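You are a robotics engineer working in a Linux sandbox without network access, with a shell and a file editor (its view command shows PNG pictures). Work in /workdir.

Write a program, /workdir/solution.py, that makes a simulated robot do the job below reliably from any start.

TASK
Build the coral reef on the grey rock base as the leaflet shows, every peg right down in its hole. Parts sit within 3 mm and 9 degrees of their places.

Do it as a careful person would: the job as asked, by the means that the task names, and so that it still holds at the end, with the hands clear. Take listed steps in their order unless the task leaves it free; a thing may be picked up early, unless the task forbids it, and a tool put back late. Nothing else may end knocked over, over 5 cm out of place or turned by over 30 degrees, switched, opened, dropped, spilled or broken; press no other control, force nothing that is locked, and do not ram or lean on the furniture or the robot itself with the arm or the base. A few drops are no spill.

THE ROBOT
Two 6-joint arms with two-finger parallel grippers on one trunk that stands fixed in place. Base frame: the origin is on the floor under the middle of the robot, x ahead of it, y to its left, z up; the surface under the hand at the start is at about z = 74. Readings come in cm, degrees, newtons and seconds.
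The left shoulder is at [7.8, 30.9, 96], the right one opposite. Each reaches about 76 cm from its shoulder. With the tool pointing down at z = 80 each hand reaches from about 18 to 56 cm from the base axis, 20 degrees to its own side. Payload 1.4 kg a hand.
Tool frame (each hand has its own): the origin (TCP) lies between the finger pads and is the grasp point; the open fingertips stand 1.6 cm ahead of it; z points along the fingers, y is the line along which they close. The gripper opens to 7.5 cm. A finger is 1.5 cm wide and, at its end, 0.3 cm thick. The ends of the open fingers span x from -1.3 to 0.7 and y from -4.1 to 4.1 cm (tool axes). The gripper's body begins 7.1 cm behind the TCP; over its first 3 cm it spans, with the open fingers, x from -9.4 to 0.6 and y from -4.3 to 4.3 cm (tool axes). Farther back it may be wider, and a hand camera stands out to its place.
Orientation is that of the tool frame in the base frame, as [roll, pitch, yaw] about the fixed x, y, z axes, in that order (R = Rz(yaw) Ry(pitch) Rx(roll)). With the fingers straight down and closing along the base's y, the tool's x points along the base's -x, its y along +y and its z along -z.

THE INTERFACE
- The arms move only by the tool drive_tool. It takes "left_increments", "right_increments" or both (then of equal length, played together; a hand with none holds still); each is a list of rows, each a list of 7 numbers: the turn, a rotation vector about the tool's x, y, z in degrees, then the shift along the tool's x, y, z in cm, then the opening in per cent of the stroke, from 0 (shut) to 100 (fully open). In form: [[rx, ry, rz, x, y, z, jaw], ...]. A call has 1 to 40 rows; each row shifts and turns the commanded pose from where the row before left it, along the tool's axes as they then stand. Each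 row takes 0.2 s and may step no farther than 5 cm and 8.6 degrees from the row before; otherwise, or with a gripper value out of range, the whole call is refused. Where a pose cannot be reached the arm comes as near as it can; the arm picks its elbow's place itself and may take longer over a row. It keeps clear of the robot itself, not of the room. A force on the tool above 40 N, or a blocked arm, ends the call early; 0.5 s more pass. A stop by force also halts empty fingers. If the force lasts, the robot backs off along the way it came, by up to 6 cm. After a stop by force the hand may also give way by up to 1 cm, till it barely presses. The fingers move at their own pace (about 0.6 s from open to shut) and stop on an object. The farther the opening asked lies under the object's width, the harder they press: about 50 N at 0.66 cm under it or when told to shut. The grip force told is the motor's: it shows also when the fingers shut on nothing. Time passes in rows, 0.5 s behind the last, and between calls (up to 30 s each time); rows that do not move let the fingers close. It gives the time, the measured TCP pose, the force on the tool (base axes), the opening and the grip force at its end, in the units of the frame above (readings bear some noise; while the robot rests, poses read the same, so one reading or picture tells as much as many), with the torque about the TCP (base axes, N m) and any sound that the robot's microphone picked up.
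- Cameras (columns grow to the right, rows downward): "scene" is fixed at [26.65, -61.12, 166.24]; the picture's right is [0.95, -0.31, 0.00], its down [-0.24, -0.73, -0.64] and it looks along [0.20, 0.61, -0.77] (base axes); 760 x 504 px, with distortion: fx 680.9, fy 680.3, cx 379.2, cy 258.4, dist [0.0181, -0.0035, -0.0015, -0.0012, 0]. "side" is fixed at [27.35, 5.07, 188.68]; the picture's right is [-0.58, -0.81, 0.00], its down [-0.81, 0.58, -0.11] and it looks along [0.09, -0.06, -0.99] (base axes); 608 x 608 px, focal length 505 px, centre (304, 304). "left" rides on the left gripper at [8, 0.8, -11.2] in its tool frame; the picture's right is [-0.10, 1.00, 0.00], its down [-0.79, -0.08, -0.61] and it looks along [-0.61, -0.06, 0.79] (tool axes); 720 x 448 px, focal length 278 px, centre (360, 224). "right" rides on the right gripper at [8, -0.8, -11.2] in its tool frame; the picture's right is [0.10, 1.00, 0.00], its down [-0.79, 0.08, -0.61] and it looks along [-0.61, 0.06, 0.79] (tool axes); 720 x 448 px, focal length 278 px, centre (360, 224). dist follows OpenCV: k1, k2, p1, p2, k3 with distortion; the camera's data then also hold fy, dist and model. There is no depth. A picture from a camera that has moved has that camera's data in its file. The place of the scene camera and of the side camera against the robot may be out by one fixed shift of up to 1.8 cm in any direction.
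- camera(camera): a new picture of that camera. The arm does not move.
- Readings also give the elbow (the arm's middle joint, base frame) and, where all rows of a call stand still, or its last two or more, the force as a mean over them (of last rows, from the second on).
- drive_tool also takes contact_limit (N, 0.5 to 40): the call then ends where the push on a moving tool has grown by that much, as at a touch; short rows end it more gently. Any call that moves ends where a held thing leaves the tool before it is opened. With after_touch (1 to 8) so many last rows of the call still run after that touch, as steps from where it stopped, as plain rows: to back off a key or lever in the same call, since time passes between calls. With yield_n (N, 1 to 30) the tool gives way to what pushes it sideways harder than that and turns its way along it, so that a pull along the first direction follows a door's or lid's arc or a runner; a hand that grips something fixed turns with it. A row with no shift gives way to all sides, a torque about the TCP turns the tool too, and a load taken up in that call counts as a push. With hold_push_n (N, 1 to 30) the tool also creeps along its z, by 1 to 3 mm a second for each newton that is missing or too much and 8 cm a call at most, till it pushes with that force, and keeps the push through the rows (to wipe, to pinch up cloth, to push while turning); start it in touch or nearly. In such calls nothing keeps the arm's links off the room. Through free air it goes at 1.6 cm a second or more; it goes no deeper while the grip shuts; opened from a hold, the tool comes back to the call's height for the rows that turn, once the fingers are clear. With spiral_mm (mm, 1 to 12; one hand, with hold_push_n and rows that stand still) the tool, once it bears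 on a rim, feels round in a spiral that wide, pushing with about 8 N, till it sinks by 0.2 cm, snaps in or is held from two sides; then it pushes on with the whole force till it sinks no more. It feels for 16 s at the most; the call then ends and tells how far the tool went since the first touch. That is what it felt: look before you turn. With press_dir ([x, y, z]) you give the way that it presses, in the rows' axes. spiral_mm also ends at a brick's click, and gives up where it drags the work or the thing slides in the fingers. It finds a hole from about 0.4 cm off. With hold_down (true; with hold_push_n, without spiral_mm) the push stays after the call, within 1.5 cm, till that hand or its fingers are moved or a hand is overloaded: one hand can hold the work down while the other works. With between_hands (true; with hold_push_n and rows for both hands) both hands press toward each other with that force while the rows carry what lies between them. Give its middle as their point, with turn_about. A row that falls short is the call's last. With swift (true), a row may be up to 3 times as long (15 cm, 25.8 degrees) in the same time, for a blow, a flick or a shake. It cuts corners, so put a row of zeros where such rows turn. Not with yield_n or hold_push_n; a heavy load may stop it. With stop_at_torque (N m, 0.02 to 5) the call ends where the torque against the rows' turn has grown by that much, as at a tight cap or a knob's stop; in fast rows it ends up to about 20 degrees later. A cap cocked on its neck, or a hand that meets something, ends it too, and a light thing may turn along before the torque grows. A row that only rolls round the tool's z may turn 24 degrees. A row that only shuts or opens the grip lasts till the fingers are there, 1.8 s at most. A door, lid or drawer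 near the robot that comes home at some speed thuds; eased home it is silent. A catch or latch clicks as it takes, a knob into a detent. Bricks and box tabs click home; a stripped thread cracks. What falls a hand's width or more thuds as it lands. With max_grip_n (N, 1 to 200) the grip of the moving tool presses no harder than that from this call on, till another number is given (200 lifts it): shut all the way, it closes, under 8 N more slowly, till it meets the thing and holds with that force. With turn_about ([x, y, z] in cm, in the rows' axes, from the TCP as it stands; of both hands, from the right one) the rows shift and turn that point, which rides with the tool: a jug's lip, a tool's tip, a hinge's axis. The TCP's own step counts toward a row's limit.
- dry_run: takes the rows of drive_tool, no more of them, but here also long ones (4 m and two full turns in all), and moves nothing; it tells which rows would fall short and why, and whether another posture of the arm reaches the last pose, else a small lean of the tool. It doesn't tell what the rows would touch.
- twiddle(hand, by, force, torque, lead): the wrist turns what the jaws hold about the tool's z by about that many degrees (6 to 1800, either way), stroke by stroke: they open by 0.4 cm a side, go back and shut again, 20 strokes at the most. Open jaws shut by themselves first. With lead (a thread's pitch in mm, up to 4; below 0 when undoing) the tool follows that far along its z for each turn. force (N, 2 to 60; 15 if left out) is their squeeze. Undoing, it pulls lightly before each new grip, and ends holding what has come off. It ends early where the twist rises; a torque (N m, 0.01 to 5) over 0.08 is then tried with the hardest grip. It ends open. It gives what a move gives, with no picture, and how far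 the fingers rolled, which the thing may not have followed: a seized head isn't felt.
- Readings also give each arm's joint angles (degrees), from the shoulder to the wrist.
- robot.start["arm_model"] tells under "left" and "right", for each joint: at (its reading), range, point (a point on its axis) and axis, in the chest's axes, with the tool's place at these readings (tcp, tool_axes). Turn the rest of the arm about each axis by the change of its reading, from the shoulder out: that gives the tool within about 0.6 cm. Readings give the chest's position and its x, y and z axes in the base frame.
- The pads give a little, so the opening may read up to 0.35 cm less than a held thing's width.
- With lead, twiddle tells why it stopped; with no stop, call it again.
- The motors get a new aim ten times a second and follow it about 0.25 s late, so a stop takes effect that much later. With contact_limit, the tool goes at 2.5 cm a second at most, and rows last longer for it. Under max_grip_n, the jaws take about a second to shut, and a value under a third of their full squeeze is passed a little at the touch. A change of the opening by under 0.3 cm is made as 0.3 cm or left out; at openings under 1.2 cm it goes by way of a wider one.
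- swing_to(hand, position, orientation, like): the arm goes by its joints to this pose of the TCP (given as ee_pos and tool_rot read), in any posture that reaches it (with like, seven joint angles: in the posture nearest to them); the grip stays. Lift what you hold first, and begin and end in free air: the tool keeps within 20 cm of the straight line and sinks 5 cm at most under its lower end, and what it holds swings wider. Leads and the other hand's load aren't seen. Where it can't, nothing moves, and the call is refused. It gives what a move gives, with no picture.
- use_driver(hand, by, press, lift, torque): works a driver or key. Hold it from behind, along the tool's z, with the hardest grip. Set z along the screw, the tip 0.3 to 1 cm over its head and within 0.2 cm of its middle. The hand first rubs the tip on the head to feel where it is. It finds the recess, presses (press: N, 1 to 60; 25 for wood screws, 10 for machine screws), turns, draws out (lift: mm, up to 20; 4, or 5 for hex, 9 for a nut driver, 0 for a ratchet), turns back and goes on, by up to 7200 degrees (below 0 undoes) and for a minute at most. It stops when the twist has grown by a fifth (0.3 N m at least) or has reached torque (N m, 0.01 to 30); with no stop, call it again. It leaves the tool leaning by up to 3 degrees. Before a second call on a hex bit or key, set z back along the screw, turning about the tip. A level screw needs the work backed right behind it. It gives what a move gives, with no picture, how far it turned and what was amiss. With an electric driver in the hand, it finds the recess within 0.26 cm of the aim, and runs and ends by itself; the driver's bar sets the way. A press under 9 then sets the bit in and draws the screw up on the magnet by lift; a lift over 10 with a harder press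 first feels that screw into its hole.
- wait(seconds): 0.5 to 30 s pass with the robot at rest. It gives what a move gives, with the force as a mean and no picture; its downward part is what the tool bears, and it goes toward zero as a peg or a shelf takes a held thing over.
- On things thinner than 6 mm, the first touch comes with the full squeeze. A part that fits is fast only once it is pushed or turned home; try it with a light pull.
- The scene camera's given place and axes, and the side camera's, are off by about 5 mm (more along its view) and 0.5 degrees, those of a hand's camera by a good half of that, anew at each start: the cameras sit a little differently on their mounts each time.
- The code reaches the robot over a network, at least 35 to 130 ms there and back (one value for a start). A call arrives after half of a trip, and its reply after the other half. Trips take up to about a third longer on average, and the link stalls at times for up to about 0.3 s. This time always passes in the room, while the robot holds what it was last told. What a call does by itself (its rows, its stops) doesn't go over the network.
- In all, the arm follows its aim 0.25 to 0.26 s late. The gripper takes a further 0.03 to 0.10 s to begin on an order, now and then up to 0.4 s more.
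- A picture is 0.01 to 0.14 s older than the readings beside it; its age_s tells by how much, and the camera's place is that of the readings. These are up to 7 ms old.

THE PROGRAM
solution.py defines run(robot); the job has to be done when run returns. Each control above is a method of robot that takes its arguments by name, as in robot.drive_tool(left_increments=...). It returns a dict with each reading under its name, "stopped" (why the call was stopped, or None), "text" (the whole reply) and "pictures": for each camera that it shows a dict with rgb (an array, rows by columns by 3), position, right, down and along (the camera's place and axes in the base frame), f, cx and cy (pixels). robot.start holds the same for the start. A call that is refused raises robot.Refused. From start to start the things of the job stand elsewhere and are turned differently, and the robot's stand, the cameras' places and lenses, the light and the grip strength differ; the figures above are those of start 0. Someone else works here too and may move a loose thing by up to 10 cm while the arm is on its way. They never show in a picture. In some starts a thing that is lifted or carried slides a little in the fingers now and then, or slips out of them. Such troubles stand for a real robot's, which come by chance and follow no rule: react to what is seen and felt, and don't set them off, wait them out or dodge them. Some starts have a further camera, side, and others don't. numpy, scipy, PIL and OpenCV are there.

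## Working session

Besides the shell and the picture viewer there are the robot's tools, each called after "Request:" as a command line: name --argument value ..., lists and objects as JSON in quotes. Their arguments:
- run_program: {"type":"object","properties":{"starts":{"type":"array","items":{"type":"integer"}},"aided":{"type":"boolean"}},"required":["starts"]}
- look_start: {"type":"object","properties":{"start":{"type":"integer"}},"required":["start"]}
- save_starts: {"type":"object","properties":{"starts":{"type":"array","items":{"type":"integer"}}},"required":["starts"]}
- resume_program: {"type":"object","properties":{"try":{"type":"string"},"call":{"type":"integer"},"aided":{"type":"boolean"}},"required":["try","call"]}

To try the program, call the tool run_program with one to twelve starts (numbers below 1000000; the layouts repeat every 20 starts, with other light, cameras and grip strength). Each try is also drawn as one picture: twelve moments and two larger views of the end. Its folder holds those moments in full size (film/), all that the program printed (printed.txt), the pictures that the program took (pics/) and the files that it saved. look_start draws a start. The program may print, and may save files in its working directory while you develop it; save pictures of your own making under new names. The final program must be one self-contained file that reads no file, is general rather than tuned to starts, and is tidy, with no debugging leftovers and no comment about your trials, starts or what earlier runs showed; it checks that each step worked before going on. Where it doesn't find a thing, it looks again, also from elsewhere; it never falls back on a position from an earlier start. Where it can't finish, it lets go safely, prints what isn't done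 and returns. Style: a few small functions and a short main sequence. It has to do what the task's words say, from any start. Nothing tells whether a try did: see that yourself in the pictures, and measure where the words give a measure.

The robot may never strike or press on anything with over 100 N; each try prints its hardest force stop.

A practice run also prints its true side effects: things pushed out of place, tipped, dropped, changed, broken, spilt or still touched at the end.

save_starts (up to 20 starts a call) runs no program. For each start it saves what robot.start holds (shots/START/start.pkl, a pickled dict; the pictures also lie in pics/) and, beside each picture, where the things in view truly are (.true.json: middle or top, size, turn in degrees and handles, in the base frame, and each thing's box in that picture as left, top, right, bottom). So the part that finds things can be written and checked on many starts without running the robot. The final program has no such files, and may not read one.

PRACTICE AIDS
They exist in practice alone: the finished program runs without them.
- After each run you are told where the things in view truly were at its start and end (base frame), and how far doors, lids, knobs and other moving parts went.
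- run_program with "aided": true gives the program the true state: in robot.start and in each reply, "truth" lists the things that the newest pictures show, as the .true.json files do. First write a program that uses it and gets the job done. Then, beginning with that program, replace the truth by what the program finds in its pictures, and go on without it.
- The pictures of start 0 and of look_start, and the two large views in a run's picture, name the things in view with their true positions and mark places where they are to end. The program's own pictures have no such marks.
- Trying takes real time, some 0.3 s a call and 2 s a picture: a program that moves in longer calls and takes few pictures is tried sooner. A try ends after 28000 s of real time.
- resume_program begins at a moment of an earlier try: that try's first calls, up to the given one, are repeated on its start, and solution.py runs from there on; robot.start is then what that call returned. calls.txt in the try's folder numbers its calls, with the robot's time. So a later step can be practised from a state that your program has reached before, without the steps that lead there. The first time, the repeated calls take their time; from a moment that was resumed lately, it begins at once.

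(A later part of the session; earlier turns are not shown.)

View /workdir/v/sc1.png

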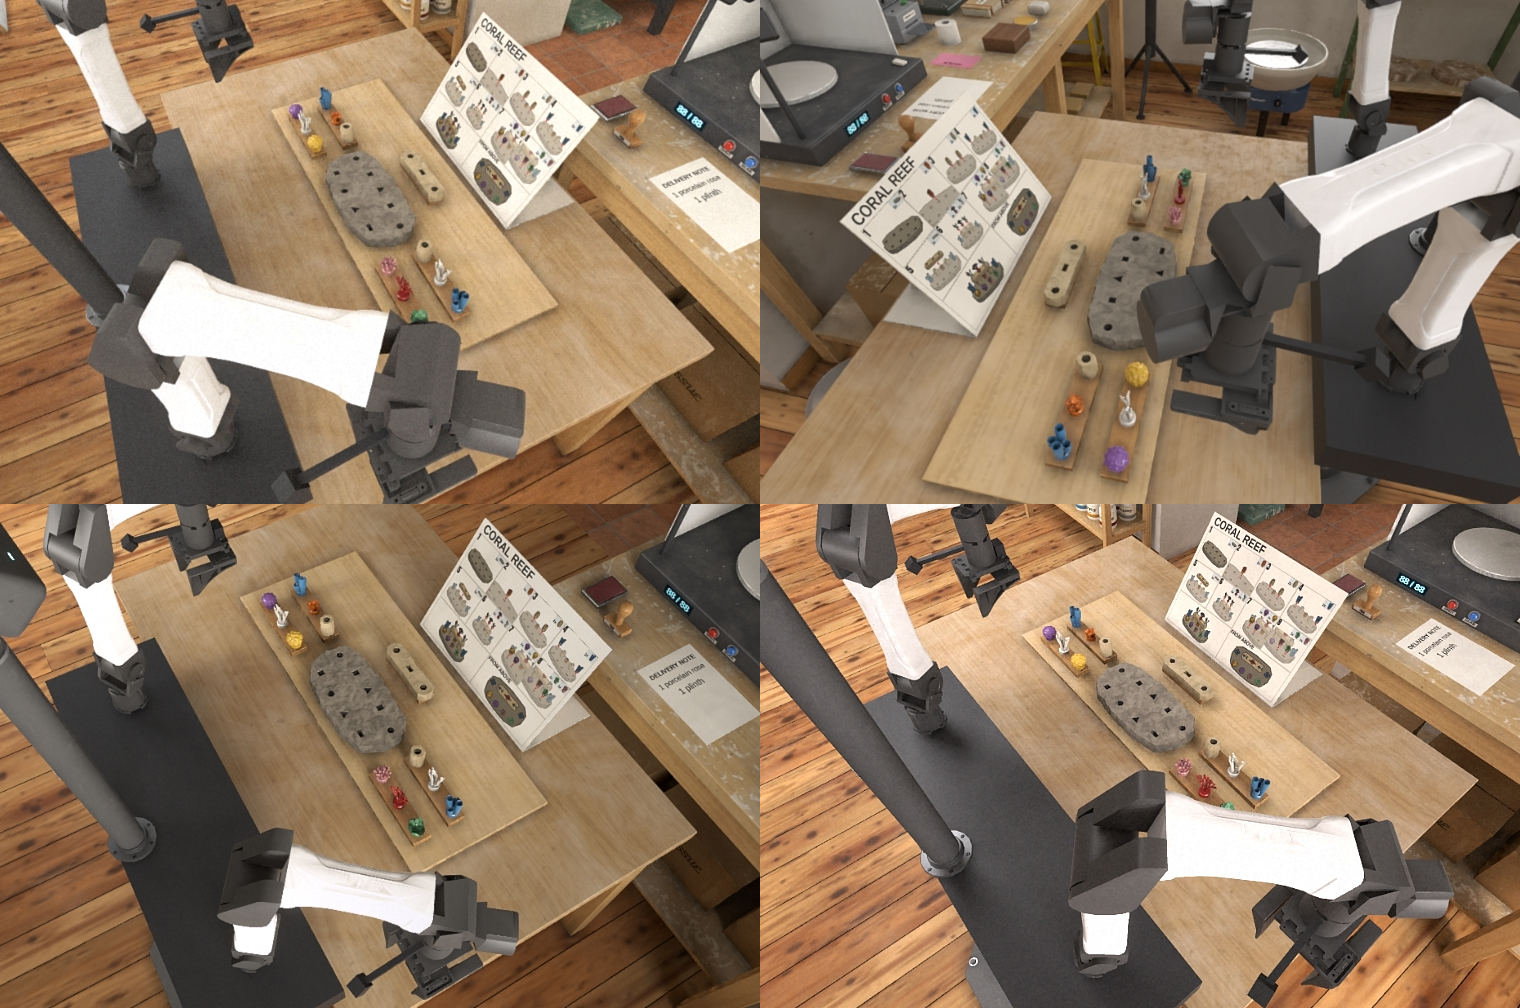

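View /workdir/v/sc4.png

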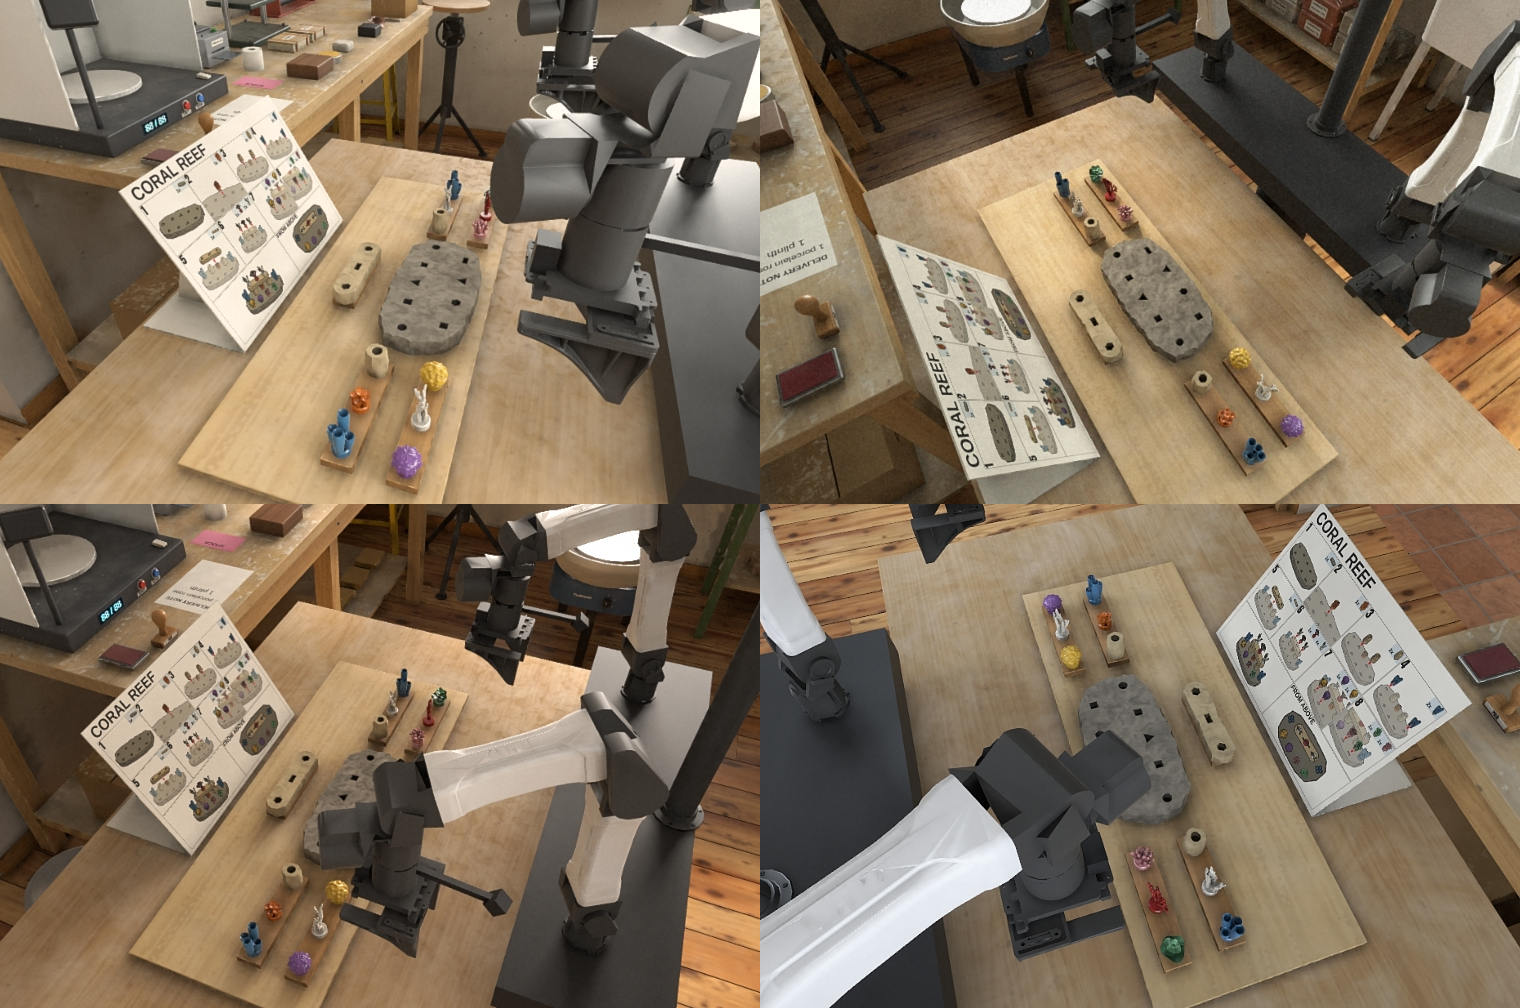

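```bash
cd /workdir; cat > kin.py <<'E'
import numpy as np
from scipy.spatial.transform import Rotation as Rot
def rv(v): return Rot.from_rotvec(v).as_matrix()
def pose(R=np.eye(3),p=(0,0,0)):
    T=np.eye(4);T[:3,:3]=R;T[:3,3]=p;return T
def inv(T):
    return pose(T[:3,:3].T,-T[:3,:3].T@T[:3,3])
def toolR(az,tilt,side=0):
    "az: heading of lean; tilt outward; side: roll about tool x"
    return rv([0,0,np.radians(az)])@rv([0,-np.radians(tilt),0])@np.diag([-1.,1,-1])@rv([np.radians(side),0,0])
J=[0,1,3,4,5,6]
class Kin:
    def __init__(s,start,hand):
        m=start['arm_model'][hand];c=np.array(start['chest position'])
        s.at=np.array(m['at'])[J];s.rng=np.array(m['range'])[J]
        s.pt=np.array(m['point'])[J]+c;s.ax=np.array(m['axis'])[J];s.ax/=np.linalg.norm(s.ax,axis=1)[:,None]
        s.T0=pose(Rot.from_matrix(np.array(m['tool_axes']).T).as_matrix(),np.array(m['tcp'])+c)
    def fk(s,q,full=False):
        T=np.eye(4);P=[];A=[]
        for i in range(6):
            P.append(T[:3,:3]@s.pt[i]+T[:3,3]);A.append(T[:3,:3]@s.ax[i])
            R=rv(s.ax[i]*np.radians(q[i]-s.at[i]))
            T=T@pose(R,s.pt[i]-R@s.pt[i])
        T=T@s.T0
        return (T,np.array(P),np.array(A)) if full else T
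    def ik(s,T,q=None,n=60,m=0):
        q=s.at.copy() if q is None else np.array(q,float)
        for i in range(n):
            F,P,A=s.fk(q,True)
            e=np.r_[T[:3,3]-F[:3,3],10*Rot.from_matrix(T[:3,:3]@F[:3,:3].T).as_rotvec()]
            if np.linalg.norm(e)<1e-3:break
            Jm=np.vstack([np.cross(A,F[:3,3]-P).T,10*A.T])
            d=np.degrees(Jm.T@np.linalg.solve(Jm@Jm.T+0.1*np.eye(6),e))
            d*=min(1,15/abs(d).max())
            q=np.clip(q+d,s.rng[:,0]+m,s.rng[:,1]-m)
        return q,np.linalg.norm(e)
E
cat > t1.py <<'E'
import pickle,numpy as np
from kin import *
np.set_printoptions(precision=1,suppress=True,linewidth=200)
st=pickle.load(open('shots/13/start.pkl','rb'))
K={h:Kin(st,h) for h in('left','right')}
for h in K:
    k=K[h]
    print(h,k.fk([0,0,90,0,90,0],True))
k=K['left']
print('ledge')
for y in (13,):
  for az in (-90,90):
    for tilt in (-40,-20,0,15,30,45):
        o=[]
        for side in range(0,40,2):
            sg=1 if az<0 else -1
            best=None
            for sg in (1,-1):
                T=pose(toolR(az,tilt,sg*side),[65,y,77.7])
                q,e=k.ik(T)
                if e<0.05: best=(sg*side,q);break
            if best: break
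        print(y,az,tilt,best)
E
python3 t1.py
```

```text
left (array([[  0. ,  -0. ,   1. ,  56.5],
       [ -0. ,   1. ,   0. ,  30. ],
       [ -1. ,  -0. ,   0. , 124. ],
       [  0. ,   0. ,   0. ,   1. ]]), array([[  6. ,  30. ,  91.9],
       [  8. ,  30. ,  96. ],
       [  8. ,  30. , 122.4],
       [ 32.5,  30. , 128.4],
       [ 39.9,  30. , 132.3],
       [ 43.4,  30. , 128.4]]), array([[ 0.,  0., -1.],
       [-0.,  1.,  0.],
       [-0.,  1., -0.],
       [-0.,  1.,  0.],
       [-0., -0.,  1.],
       [-1., -0., -0.]]))
right (array([[ -0. ,  -0. ,   1. ,  56.5],
       [  0. ,   1. ,   0. , -30. ],
       [ -1. ,   0. ,  -0. , 124. ],
       [  0. ,   0. ,   0. ,   1. ]]), array([[  6. , -30. ,  91.9],
       [  8. , -30. ,  96. ],
       [  8. , -30. , 122.4],
       [ 32.5, -30. , 128.4],
       [ 39.9, -30. , 132.3],
       [ 43.4, -30. , 128.4]]), array([[ 0.,  0.,  1.],
       [-0.,  1.,  0.],
       [-0.,  1., -0.],
       [-0.,  1.,  0.],
       [-0., -0., -1.],
       [ 1.,  0., -0.]]))
ledge
13 -90 -40 (-38, array([ 30.6,  94.9,  13.7,  46.8, 138.4, -85.1]))
13 -90 -20 (-32, array([ 27.3,  87.9,  17.4,  51.8, 120.1, -74.7]))
13 -90 0 (-24, array([ 22.3,  85.9,  13.7,  57.7,  98.8, -69.6]))
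13 -90 15 (-20, array([ 17.9,  77.8,  27.8,  50.5,  82.7, -67.9]))
13 -90 30 (-16, array([ 13.2,  76.4,  31.2,  47.9,  66.1, -67.2]))
13 -90 45 (-12, array([  8.8,  79.8,  27.6,  48.4,  49.3, -67.1]))
13 90 -40 (12, array([  3.3,  86. ,  25.6,  50.4,  52. , 103.9]))
13 90 -20 (14, array([  7.6,  81. ,  26.7,  55.1,  72.7, 102.7]))
13 90 0 (18, array([ 13.2,  78.2,  27.4,  56.8,  94. , 102.5]))
13 90 15 (22, array([ 17.6,  78.5,  26.3,  57.6, 110. , 101.5]))
13 90 30 (26, array([ 21.8,  84.6,  15.8,  62.4, 125.4,  99.2]))
13 90 45 (32, array([ 25.4,  79.4,  31.5,  48.9, 140.3,  92.3]))
```

```bash
cd /workdir; cat > t2.py <<'E'
import pickle,numpy as np
np.set_printoptions(precision=1,suppress=True,linewidth=200)
st=pickle.load(open('shots/0/start.pkl','rb'))
P=st['pictures']
def ray(c,u,v):
    d=c['along']+c['right']*(u-c['cx'])/c['f']+c['down']*(v-c['cy'])/c['f'];return c['position'],d/np.linalg.norm(d)
def tri(rs):
    A=sum(np.eye(3)-np.outer(d,d) for p,d in rs);b=sum((np.eye(3)-np.outer(d,d))@p for p,d in rs);return np.linalg.solve(A,b)
for a,b in [((697,173),(159,45)),((565,305),(226,161)),((468,145),(77,263))]:
    print(tri([ray(P['scene'],*a),ray(P['side'],*b)]))
E
python3 t2.py
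cat > exp1.py <<'E'
import pickle,time
def mat(r,h): return pose(Rot.from_euler('xyz',r[h+'_tool_rot'],degrees=True).as_matrix(),r[h+'_ee_pos'])
def run(robot):
    log=[]
    def sw(h,p,R):
        t=time.time()
        try: r=robot.swing_to(hand=h,position=list(map(float,p)),orientation=list(Rot.from_matrix(R).as_euler('xyz',degrees=True)))
        except robot.Refused as e: print('refused',e);return
        print(h,p,'->',r[h+'_ee_pos'],np.round(np.degrees(Rot.from_matrix(R.T@mat(r,h)[:3,:3]).as_rotvec()),1),r[h+'_force'],r[h+'_joint angles'],r['time'],r['stopped'])
        c=robot.camera(camera=h)
        log.append(c)
    r=robot.drive_tool(left_increments=[[0,0,0,0,0,-2,100]])
    print(r['text'],list(r),list(r['pictures']))
    sw('left',(50,22,98),toolR(-10,20))
    sw('left',(66,22,100),toolR(0,55))
    sw('left',(70,22,97),toolR(0,55))
    sw('left',(70,8,97),toolR(-5,55))
    sw('left',(67,8,91),toolR(-5,50))
    sw('left',(67,22,91),toolR(0,50))
    sw('left',(60,18,92),toolR(0,25))
    sw('left',(56,18,88),toolR(0,15))
    sw('left',(56,8,88),toolR(-10,25))
    sw('left',(52,13,90),toolR(0,10))
    sw('left',(52,40,90),toolR(0,10))
    sw('left',(58,40,88),toolR(0,20))
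    sw('left',(45,40,98),toolR(0,0))
    sw('right',(52,-14,90),toolR(0,10))
    sw('right',(58,-14,88),toolR(0,25))
    print(log[-1]['text'])
    pickle.dump(log,open('log.pkl','wb'))
E
cat kin.py exp1.py > solution.py
```

```text
[91.8 -7.  99.2]
[76.6 -7.2 73.6]
[76.3 34.7 74. ]
```

Request:
run_program --starts '[13]' --aided true

```text
start 13: the program ran to its end; ended at 15 s after 29 calls; force stops 0; side effects: none; picture: runs/003_start13/film.png
truly, at the start (base frame, cm): rock base middle [50.8, 13.0, 76.6], turned -90.0 degrees; cup coral middle [54.5, 40.5, 77.6], turned -60.0 degrees; tube sponge middle [54.5, 47.5, 79.0], turned -105.0 degrees; tube sponge middle [54.5, -21.5, 79.0], turned -90.0 degrees; staghorn coral middle [46.0, 40.5, 79.1], turned -65.0 degrees; staghorn coral middle [54.5, -14.5, 79.1], turned -75.0 degrees; sea fan middle [46.0, -14.5, 79.1], turned -80.0 degrees; brain coral middle [46.0, 33.5, 77.9], turned -90.0 degrees; sea urchin middle [46.0, 47.5, 77.7], turned -110.0 degrees; sea anemone middle [46.0, -7.5, 77.8], turned -115.0 degrees; plate coral middle [46.0, -21.5, 78.0], turned -70.0 degrees; rock pillar middle [54.5, 33.5, 78.1], turned -75.0 degrees; rock pillar middle [54.5, -7.5, 78.1], turned -120.0 degrees; rock ledge middle [65.0, 13.0, 77.1], turned -90.0 degrees
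truly, at the end (base frame, cm): rock base middle [50.8, 13.0, 76.6], turned -90.0 degrees; cup coral middle [54.5, 40.5, 77.6], turned -60.0 degrees; tube sponge middle [54.5, 47.5, 79.0], turned -105.0 degrees; tube sponge middle [54.5, -21.5, 79.0], turned -90.0 degrees; staghorn coral middle [46.0, 40.5, 79.1], turned -65.0 degrees; staghorn coral middle [54.5, -14.5, 79.1], turned -75.0 degrees; sea fan middle [46.0, -14.5, 79.1], turned -80.0 degrees; brain coral middle [46.0, 33.5, 77.9], turned -90.0 degrees; sea urchin middle [46.0, 47.5, 77.7], turned -110.0 degrees; sea anemone middle [46.0, -7.5, 77.8], turned -115.0 degrees; plate coral middle [46.0, -21.5, 78.0], turned -70.0 degrees; rock pillar middle [54.5, 33.5, 78.1], turned -75.0 degrees; rock pillar middle [54.5, -7.5, 78.1], turned -120.0 degrees; rock ledge middle [65.0, 13.0, 77.1], turned -90.0 degrees; reef ware board middle [57.5, 13.0, 75.3], turned -90.0 degrees; coral reef leaflet middle [85.5, 11.7, 87.3], turned -90.0 degrees
 0.01]
right_grip_width: 7.49
right_gripper_force: 0.1
right_joint angles: [26.1, 7.2, 0.0, 90.5, 82.1, 89.6, 25.9]
right_elbow: [10.81, -27.68, 122.2]
left joints allow a turn about the tool's z of: [90.0, -160.0]
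chest position: [0.01, -0.02, 95.99]
chest axes: [[1.0, 0.0, 0.0], [0.0, 1.0, 0.0], [0.0, 0.0, 1.0]] ['stopped', 'text', 'time', 'left_ee_pos', 'left_tool_rot', 'left_force', 'left_ft_torque', 'left_grip_width', 'left_gripper_force', 'left_joint angles', 'left_elbow', 'right_ee_pos', 'right_tool_rot', 'right_force', 'right_ft_torque', 'right_grip_width', 'right_gripper_force', 'right_joint angles', 'right_elbow', "left joints allow a turn about the tool's z of", 'chest position', 'chest axes', 'truth', 'pictures'] []
left (50, 22, 98) -> [50.0, 21.88, 98.27] [-0.3 -0.5  0.3] [-3.5, -0.3, -1.6] [10.6, 30.8, 0.0, 64.7, 64.0, 90.5, 0.3] 2.0 None
left (66, 22, 100) -> [65.8, 21.84, 100.09] [0.4 0.1 0.1] [-2.7, 0.5, -1.1] [9.4, 37.7, 0.0, 64.4, 23.3, 97.2, 5.4] 3.0 None
left (70, 22, 97) -> [69.93, 21.95, 97.11] [-0.1 -0.4 -0.3] [-4.1, 0.9, -1.6] [8.7, 49.6, 0.0, 51.2, 24.1, 97.2, 5.3] 4.0 None
refused it found no way there; nothing moved
left (67, 8, 91) -> [66.68, 7.07, 91.07] [1.1 0.  0.6] [-6.2, 2.0, -0.7] [23.2, 58.7, 0.0, 44.5, 28.1, 102.8, 11.3] 5.0 None
left (67, 22, 91) -> [67.12, 22.45, 90.79] [-0.6 -0.  -0.5] [2.4, 0.6, -0.4] [8.5, 47.0, 0.0, 66.7, 16.7, 97.1, 6.0] 6.0 None
left (60, 18, 92) -> [60.34, 18.03, 92.62] [ 0.2 -1.4  0. ] [-4.5, 0.9, -0.9] [13.2, 59.3, 0.0, 29.1, 65.7, 95.6, 11.8] 7.3 None
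left (56, 18, 88) -> [56.09, 18.14, 87.8] [-0.1  0.5  0.2] [2.1, -0.1, 0.8] [13.3, 59.3, 0.0, 38.3, 68.3, 93.4, 12.7] 8.2 None
left (56, 8, 88) -> [55.88, 7.59, 87.89] [0.3 0.2 0.5] [2.1, -2.1, 1.0] [25.0, 54.7, 0.0, 48.3, 52.9, 95.9, 13.1] 9.1 None
left (52, 13, 90) -> [51.89, 13.11, 89.99] [-0.3 -0.2  0.3] [-5.4, 2.1, -1.1] [19.8, 57.0, 0.0, 37.6, 76.0, 93.7, 19.2] 10.1 None
left (52, 40, 90) -> [51.91, 40.78, 89.87] [-0.6  0.2 -0.9] [3.7, 1.9, 0.4] [-12.7, 49.9, 0.0, 51.0, 69.5, 88.4, -11.6] 11.2 None
left (58, 40, 88) -> [57.71, 40.3, 88.16] [-0.2  0.4 -0.3] [1.4, 0.4, -0.1] [-11.5, 55.3, 0.0, 45.6, 59.9, 86.4, -10.6] 12.1 None
refused it found no way there; nothing moved
right (52, -14, 90) -> [51.76, -13.74, 89.64] [-0.   0.6  0. ] [-1.3, -1.4, -1.5] [18.9, 56.3, 0.0, 39.6, 75.2, 93.0, 18.7] 13.5 None
right (58, -14, 88) -> [57.75, -13.84, 87.57] [-0.2  0.8 -0.2] [0.4, 0.0, -0.3] [18.2, 54.0, 0.0, 50.1, 52.7, 97.1, 16.5] 14.5 None
taken
```

```bash
cd /workdir; ls runs/003_start13 runs/003_start13/pics | head -80; cat runs/003_start13/calls.txt | head; python3 -c "
import cv2,numpy as np,glob
f=sorted(glob.glob('runs/003_start13/pics/*.png'));print(f)
"
```

```text
runs/003_start13:
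calls.txt
film
film.png
log.pkl
pics
printed.txt
solution.py

runs/003_start13/pics:
000_left.json
000_left.png
000_right.json
000_right.png
000_scene.json
000_scene.png
000_side.json
000_side.png
003_left.json
003_left.png
005_left.json
005_left.png
007_left.json
007_left.png
010_left.json
010_left.png
013_left.json
013_left.png
015_left.json
015_left.png
017_left.json
017_left.png
019_left.json
019_left.png
022_left.json
022_left.png
024_left.json
024_left.png
026_left.json
026_left.png
029_right.json
029_right.png
031_right.json
031_right.png
1 0.8 s drive_tool
2 2.0 s swing_to
3 2.0 s camera
4 3.0 s swing_to
5 3.1 s camera
6 4.0 s swing_to
7 4.0 s camera
8 5.0 s swing_to
9 5.0 s camera
10 6.0 s swing_to
['runs/003_start13/pics/000_left.png', 'runs/003_start13/pics/000_right.png', 'runs/003_start13/pics/000_scene.png', 'runs/003_start13/pics/000_side.png', 'runs/003_start13/pics/003_left.png', 'runs/003_start13/pics/005_left.png', 'runs/003_start13/pics/007_left.png', 'runs/003_start13/pics/010_left.png', 'runs/003_start13/pics/013_left.png', 'runs/003_start13/pics/015_left.png', 'runs/003_start13/pics/017_left.png', 'runs/003_start13/pics/019_left.png', 'runs/003_start13/pics/022_left.png', 'runs/003_start13/pics/024_left.png', 'runs/003_start13/pics/026_left.png', 'runs/003_start13/pics/029_right.png', 'runs/003_start13/pics/031_right.png']
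```

View /workdir/runs/003_start13/film.png

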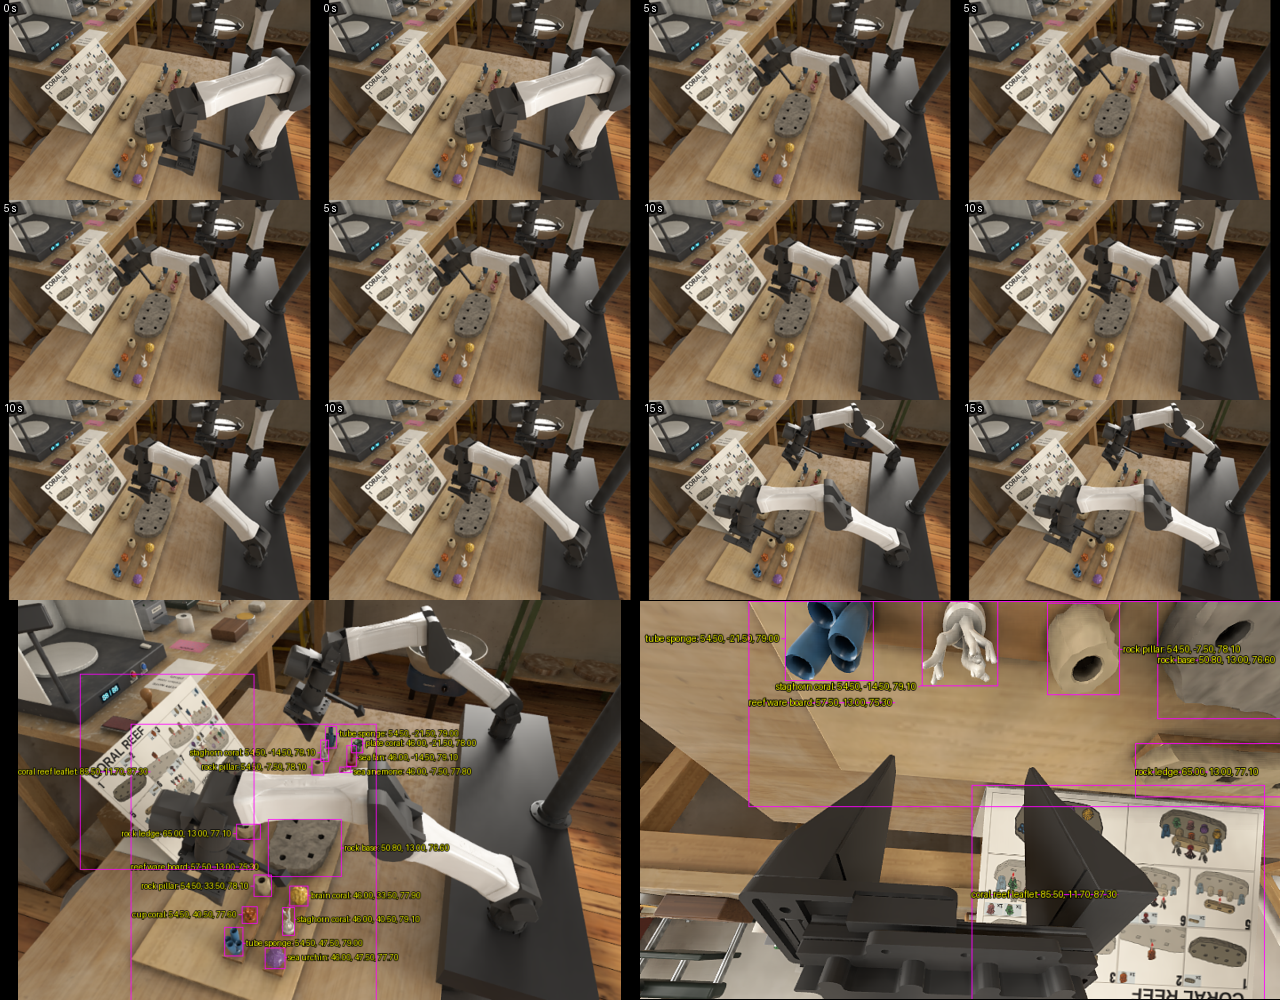

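```bash
cd /workdir; cat > mont.py <<'E'
import cv2,numpy as np,sys
def mont(ims,cols,out):
    h=max(i.shape[0] for i in ims);w=max(i.shape[1] for i in ims)
    ims=[np.pad(i,((0,h-i.shape[0]),(0,w-i.shape[1]),(0,0))) for i in ims]
    while len(ims)%cols: ims.append(np.zeros_like(ims[0]))
    cv2.imwrite(out,np.vstack([np.hstack(ims[i:i+cols]) for i in range(0,len(ims),cols)]))
E
python3 -c "
from mont import *
d='runs/003_start13/pics/'
r=lambda n:cv2.imread(d+n+'.png')[::-1,::-1]
mont([cv2.resize(r(n)[130:,60:660],None,fx=2,fy=2,interpolation=cv2.INTER_CUBIC) for n in ['007_left','010_left']],1,'v/a.png')
mont([r(n) for n in ['003_left','015_left','017_left','022_left','024_left','029_right']],2,'v/b.png')
"
```

```text
(no output)
```

View /workdir/v/a.png

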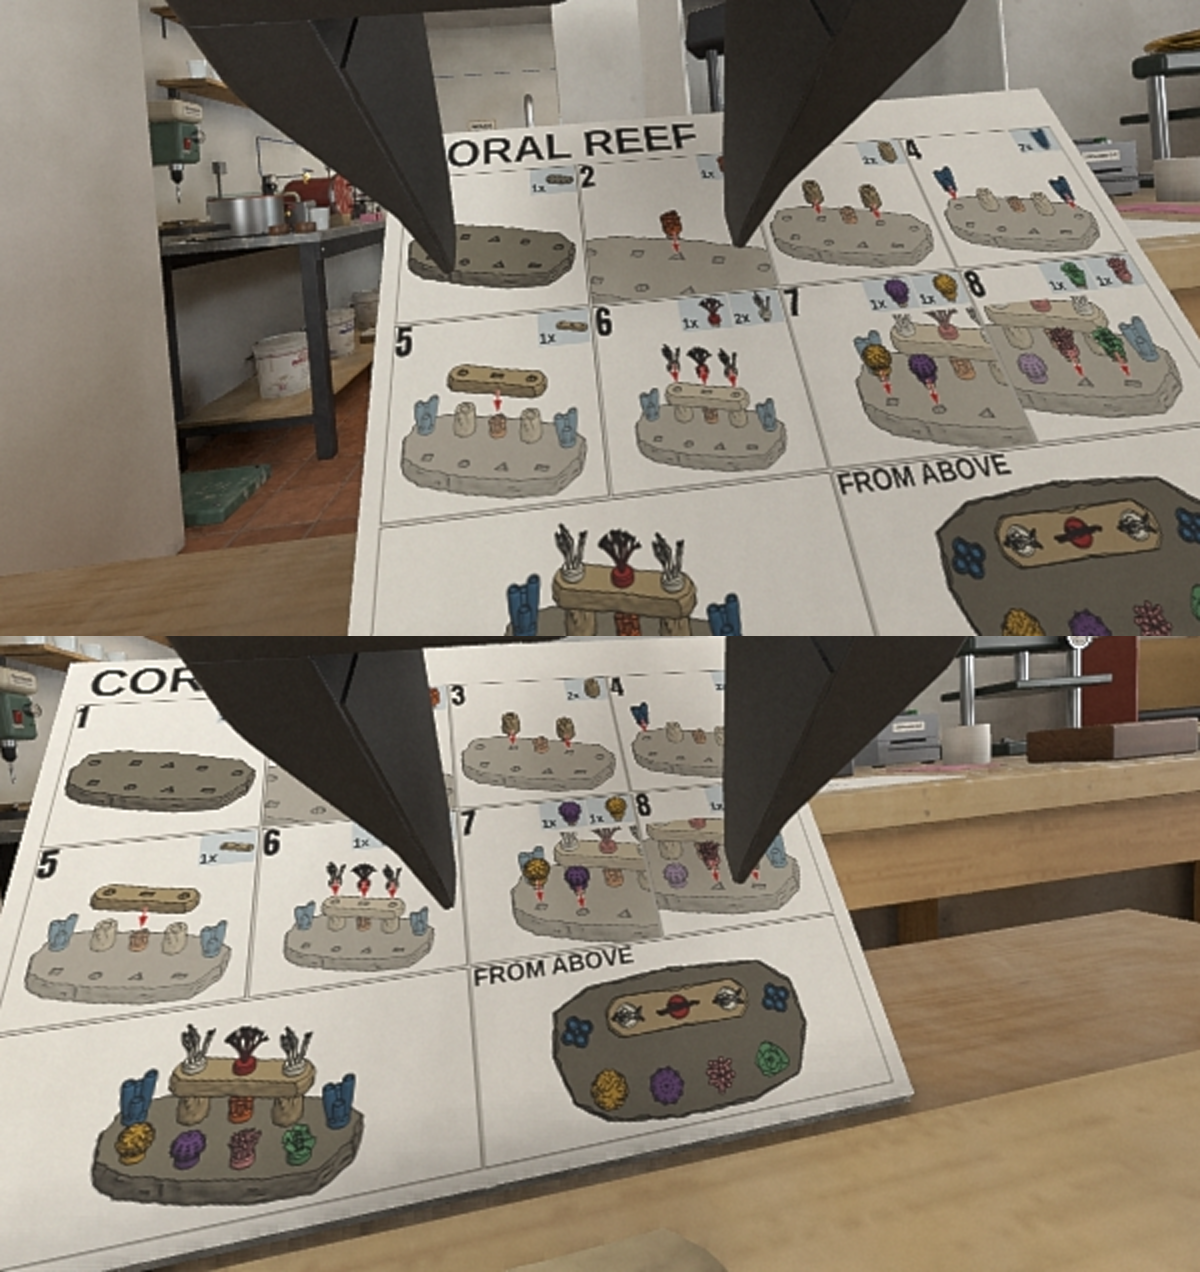

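View /workdir/v/b.png

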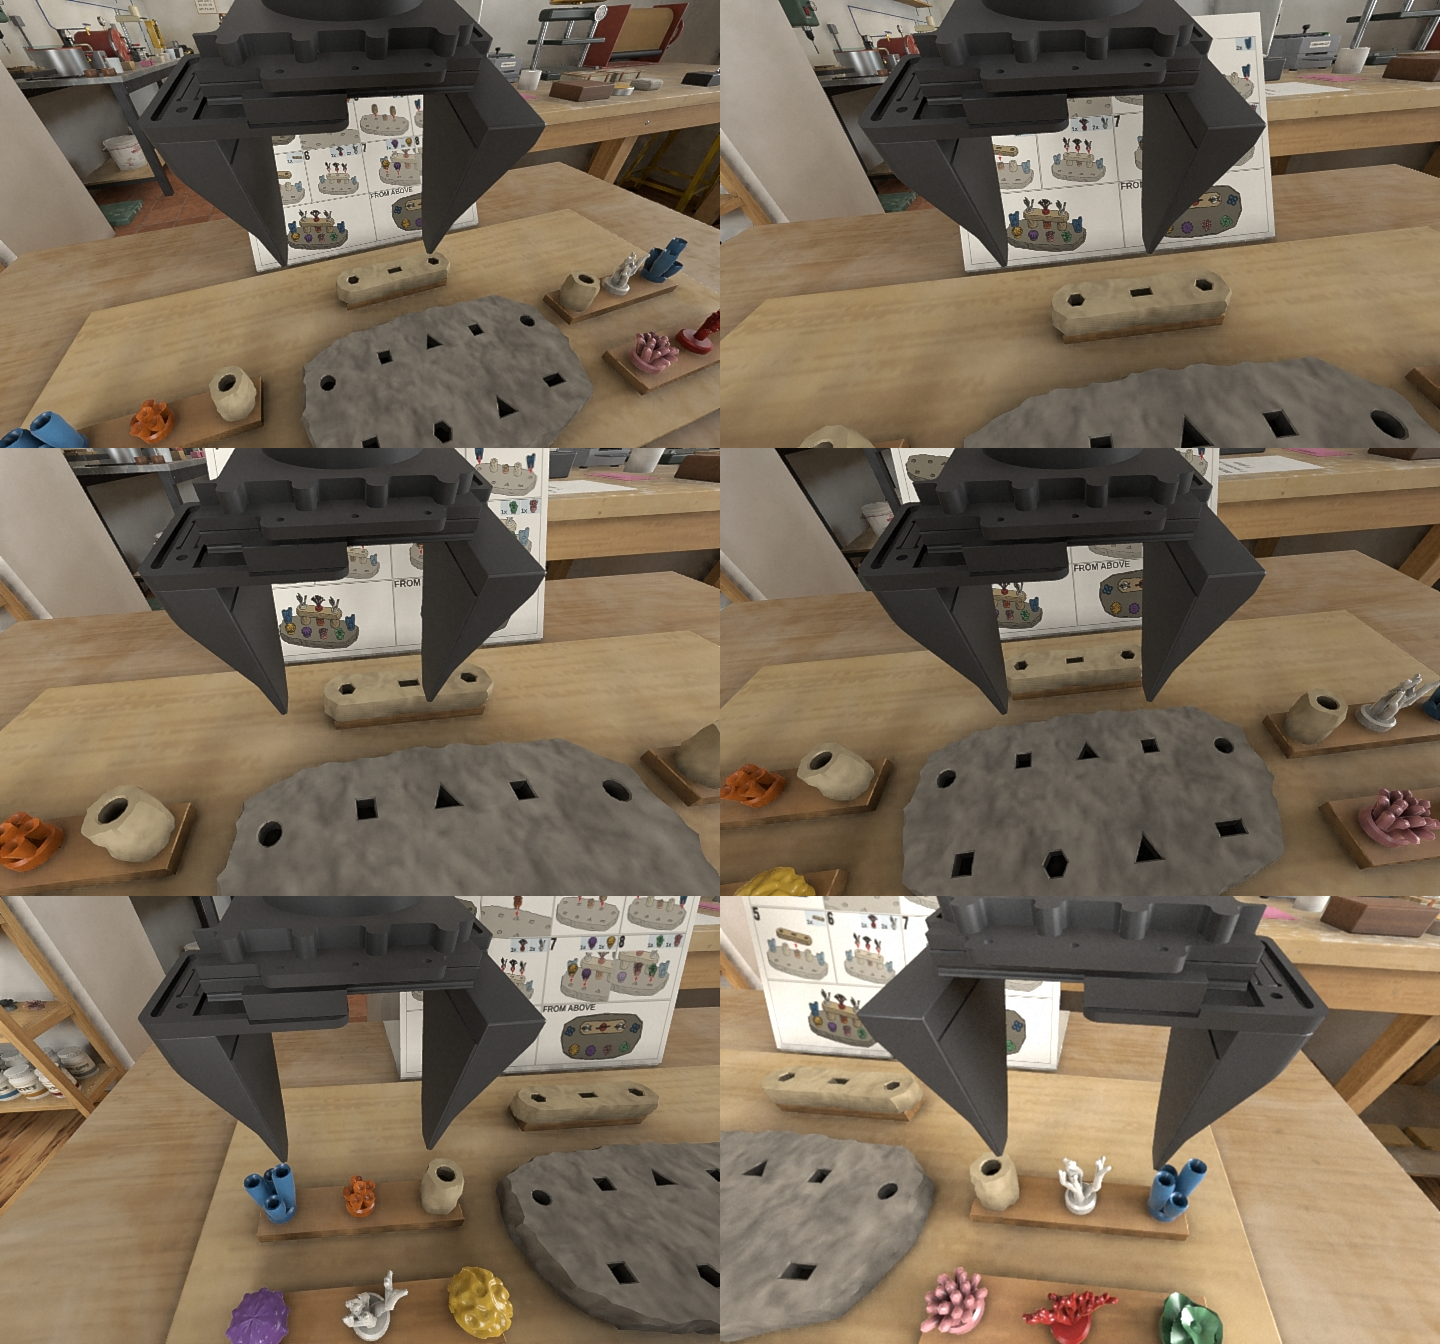

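```bash
cd /workdir; python3 -c "
from mont import *
d='runs/003_start13/pics/'
r=lambda n:cv2.imread(d+n+'.png')[::-1,::-1]
z=lambda i,k:cv2.resize(i,None,fx=k,fy=k,interpolation=cv2.INTER_CUBIC)
g=lambda i:(255*(i/255.)**0.6).astype(np.uint8)
mont([g(z(r('022_left')[280:448,200:560],4)),g(z(r('019_left')[280:448,200:560],4))],1,'v/a.png')
"
```

```text
(no output)
```

View /workdir/v/a.png

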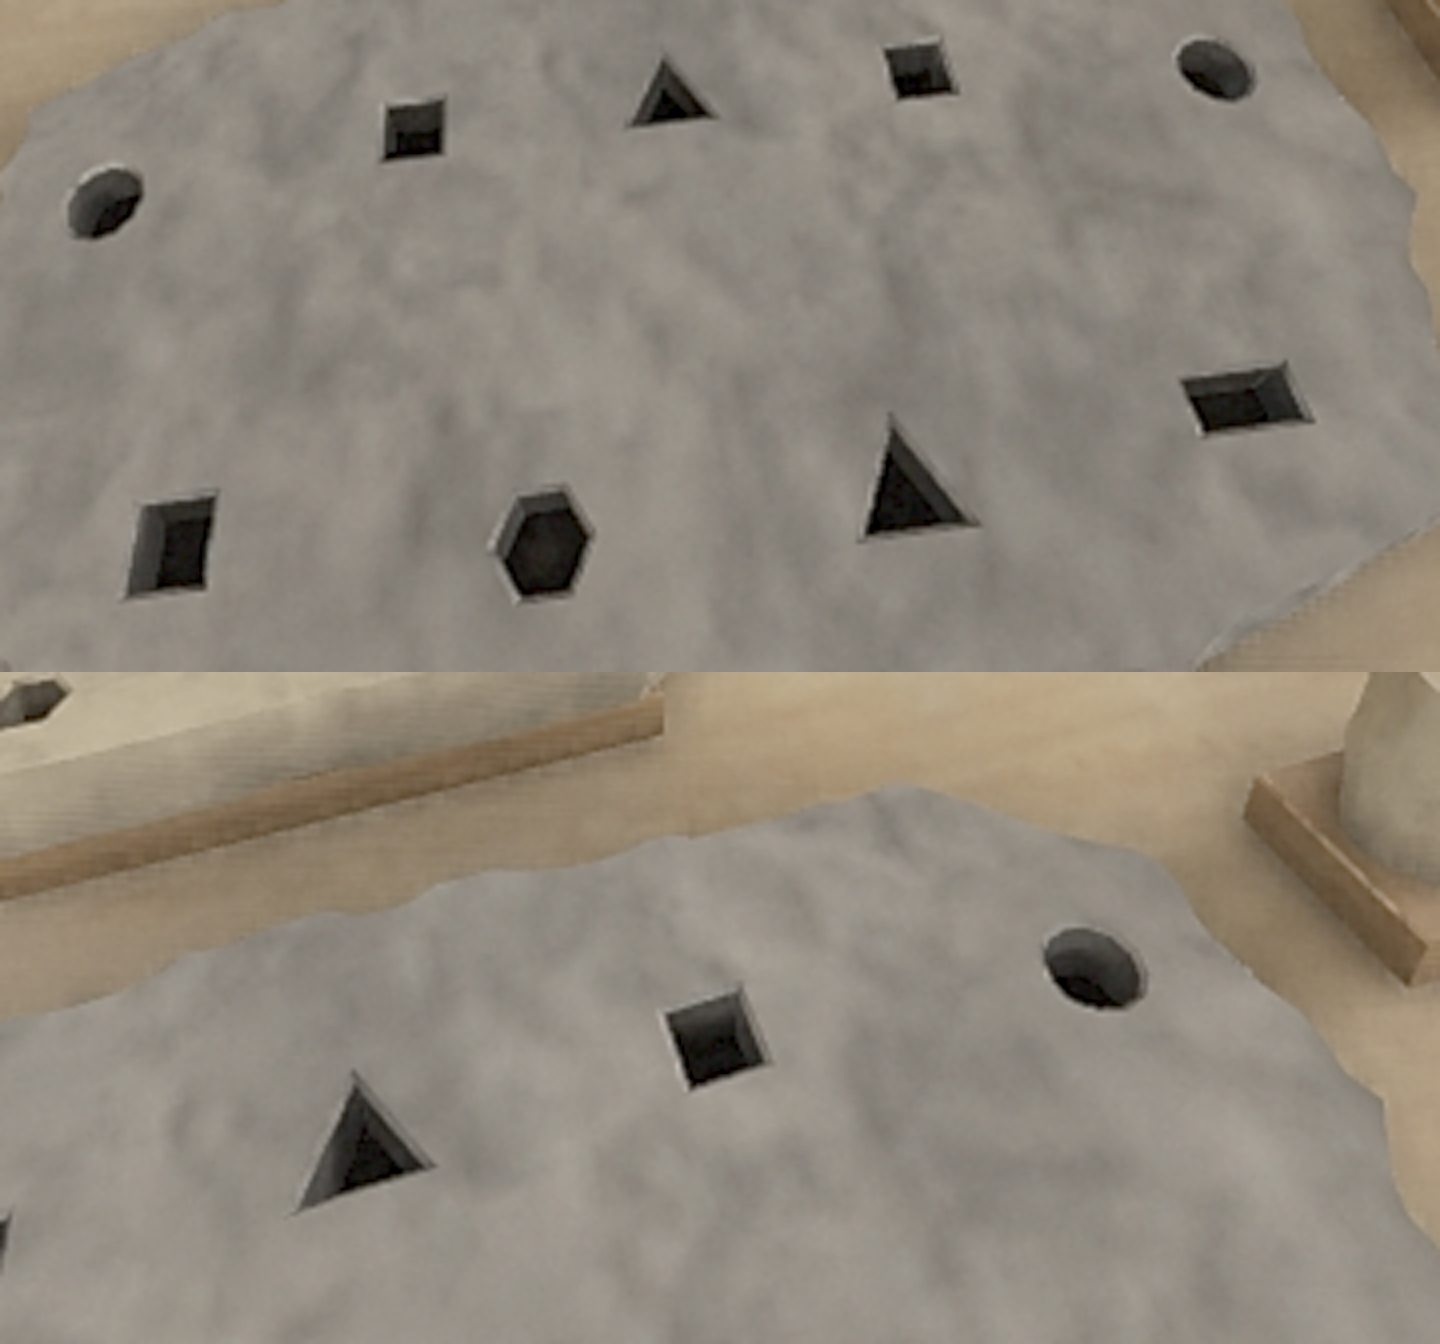

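```bash
cd /workdir; cat > t3.py <<'E'
import pickle,numpy as np,cv2,json
from kin import *
from scipy.optimize import least_squares
np.set_printoptions(precision=2,suppress=True,linewidth=200)
def camT(c): 
    R=np.array([c['right'],c['down'],c['along']]).T
    return pose(Rot.from_matrix(R).as_matrix(),c['position'])
def proj(c,T,P):
    X=(P-T[:3,3])@T[:3,:3];x=X[:,:2]/X[:,2:]
    if 'dist' in c:
        k1,k2,p1,p2,k3=c['dist'];r=(x**2).sum(1);a,b=x.T
        x=np.c_[a*(1+k1*r+k2*r*r)+2*p1*a*b+p2*(r+2*a*a),b*(1+k1*r+k2*r*r)+p1*(r+2*b*b)+2*p2*a*b]
    return x*[c['f'],c.get('fy',c['f'])]+[c['cx'],c['cy']]
def blobs(rgb):
    g=cv2.cvtColor(rgb,cv2.COLOR_RGB2GRAY).astype(np.float32)
    bg=cv2.medianBlur(g.astype(np.uint8),61).astype(np.float32)
    m=(g<0.62*bg).astype(np.uint8)
    n,l,s,c=cv2.connectedComponentsWithStats(m)
    return [(c[i],s[i,4]) for i in range(1,n) if 15<s[i,4]<1500 and s[i,0]>0 and s[i,1]>0]
if __name__=='__main__':
    H=[]
    for s in range(20):
        st=pickle.load(open(f'shots/{s}/start.pkl','rb'))
        tr=json.load(open(f'shots/{s}/pics/000_side.true.json'))['things']
        c=st['pictures']['side'];T=camT(c)
        b=[t for t in tr if t['name']=='rock base'][0]
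        pts=[]
        for p,a in blobs(c['rgb']):
            d=T[:3,:3]@[(p[0]-c['cx'])/c['f'],(p[1]-c['cy'])/c['f'],1];X=T[:3,3]+d*(78-T[2,3])/d[2]
            X=X[:2]-b['centre'][:2]
            if abs(X[0])<8 and abs(X[1])<15: pts.append(X)
        if len(pts)==9:
            pts=np.array(pts);pts-=pts.mean(0);pts=pts[np.lexsort((pts[:,1],pts[:,0]>-2))]
            a=np.radians(b['yaw']+90);pts=pts@np.array([[np.cos(a),-np.sin(a)],[np.sin(a),np.cos(a)]])
            H.append(pts)
    H=np.array(H);print(len(H));print(np.c_[np.median(H,0),H.std(0)])
E
python3 t3.py
```

```text
8
[[ -3.49  -9.21   0.05   0.07]
 [ -4.21  -3.08   0.04   0.04]
 [ -4.23   3.06   0.03   0.04]
 [ -3.52   9.21   0.08   0.03]
 [  2.61 -11.69   0.06   0.04]
 [  3.43  -5.44   0.04   0.02]
 [  3.4   -0.01   0.02   0.03]
 [  3.41   5.46   0.02   0.05]
 [  2.6   11.69   0.09   0.06]]
```

```bash
cd /workdir; cat > t4.py <<'E'
from t3 import *
log=pickle.load(open('runs/003_start13/log.pkl','rb'))
H=np.array([[-3.53,-9.3],[-4.26,-3.1],[-4.26,3.1],[-3.53,9.3],[2.63,-11.8],[3.44,-5.5],[3.44,0],[3.44,5.5],[2.63,11.8]])
P=np.c_[H+[50.8,13],np.full(9,78.)]
P=np.vstack([P,[[65,7.5,78.8],[65,13,78.8],[65,18.5,78.8],[54.5,33.5,80.8],[54.5,-7.5,80.8]]])
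for i,r in enumerate(log):
    (h,c),=r['pictures'].items();T=camT(c)
    B=np.array([p for p,a in blobs(c['rgb'])])
    if not len(B):continue
    u=proj(c,T,P)
    vis=(u[:,0]>0)&(u[:,0]<720)&(u[:,1]>0)&(u[:,1]<448)&(((P-T[:3,3])@T[:3,2])>0)
    best=None
    for j in np.where(vis)[0]:
        for b in B:
            if np.linalg.norm(b-u[j])<45:
                D=np.linalg.norm((u+b-u[j])[:,None]-B,axis=2);sc=np.exp(-(D.min(1)/12)**2).sum()
                if best is None or sc>best[0]:best=(sc,D)
    if best is None or best[0]<3: continue
    D=best[1]
    for th in (18,8,4):
        ok=D.min(1)<th;m=B[D.argmin(1)]
        f=lambda x:pose(rv(x[:3])@T[:3,:3],T[:3,3]+x[3:])
        s=least_squares(lambda x:np.r_[(proj(c,f(x),P[ok])-m[ok]).ravel(),x[:3]*3,x[3:]*.3],np.zeros(6))
        D=np.linalg.norm(proj(c,f(s.x),P)[:,None]-B,axis=2)
    Tt=pose(Rot.from_euler('xyz',r[h+'_tool_rot'],degrees=True).as_matrix(),r[h+'_ee_pos'])
    Tt2=f(s.x)@inv(T)@Tt
    print(i,h,ok.sum(),'rms %.2f'%np.sqrt(np.mean(s.fun[:-6]**2)),'rot',np.degrees(s.x[:3]),'cam',s.x[3:],'tcp',Tt2[:3,3]-Tt[:3,3],r[h+'_joint angles'])
    if i in(0,9,12):print(inv(Tt)@T)
E
python3 t4.py
```

```text
Traceback (most recent call last):
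  File "/workdir/t4.py", line 25, in <module>
    Tt=pose(Rot.from_euler('xyz',r[h+'_tool_rot'],degrees=True).as_matrix(),r[h+'_ee_pos'])
                                 ~^^^^^^^^^^^^^^^
KeyError: 'left_tool_rot'
```

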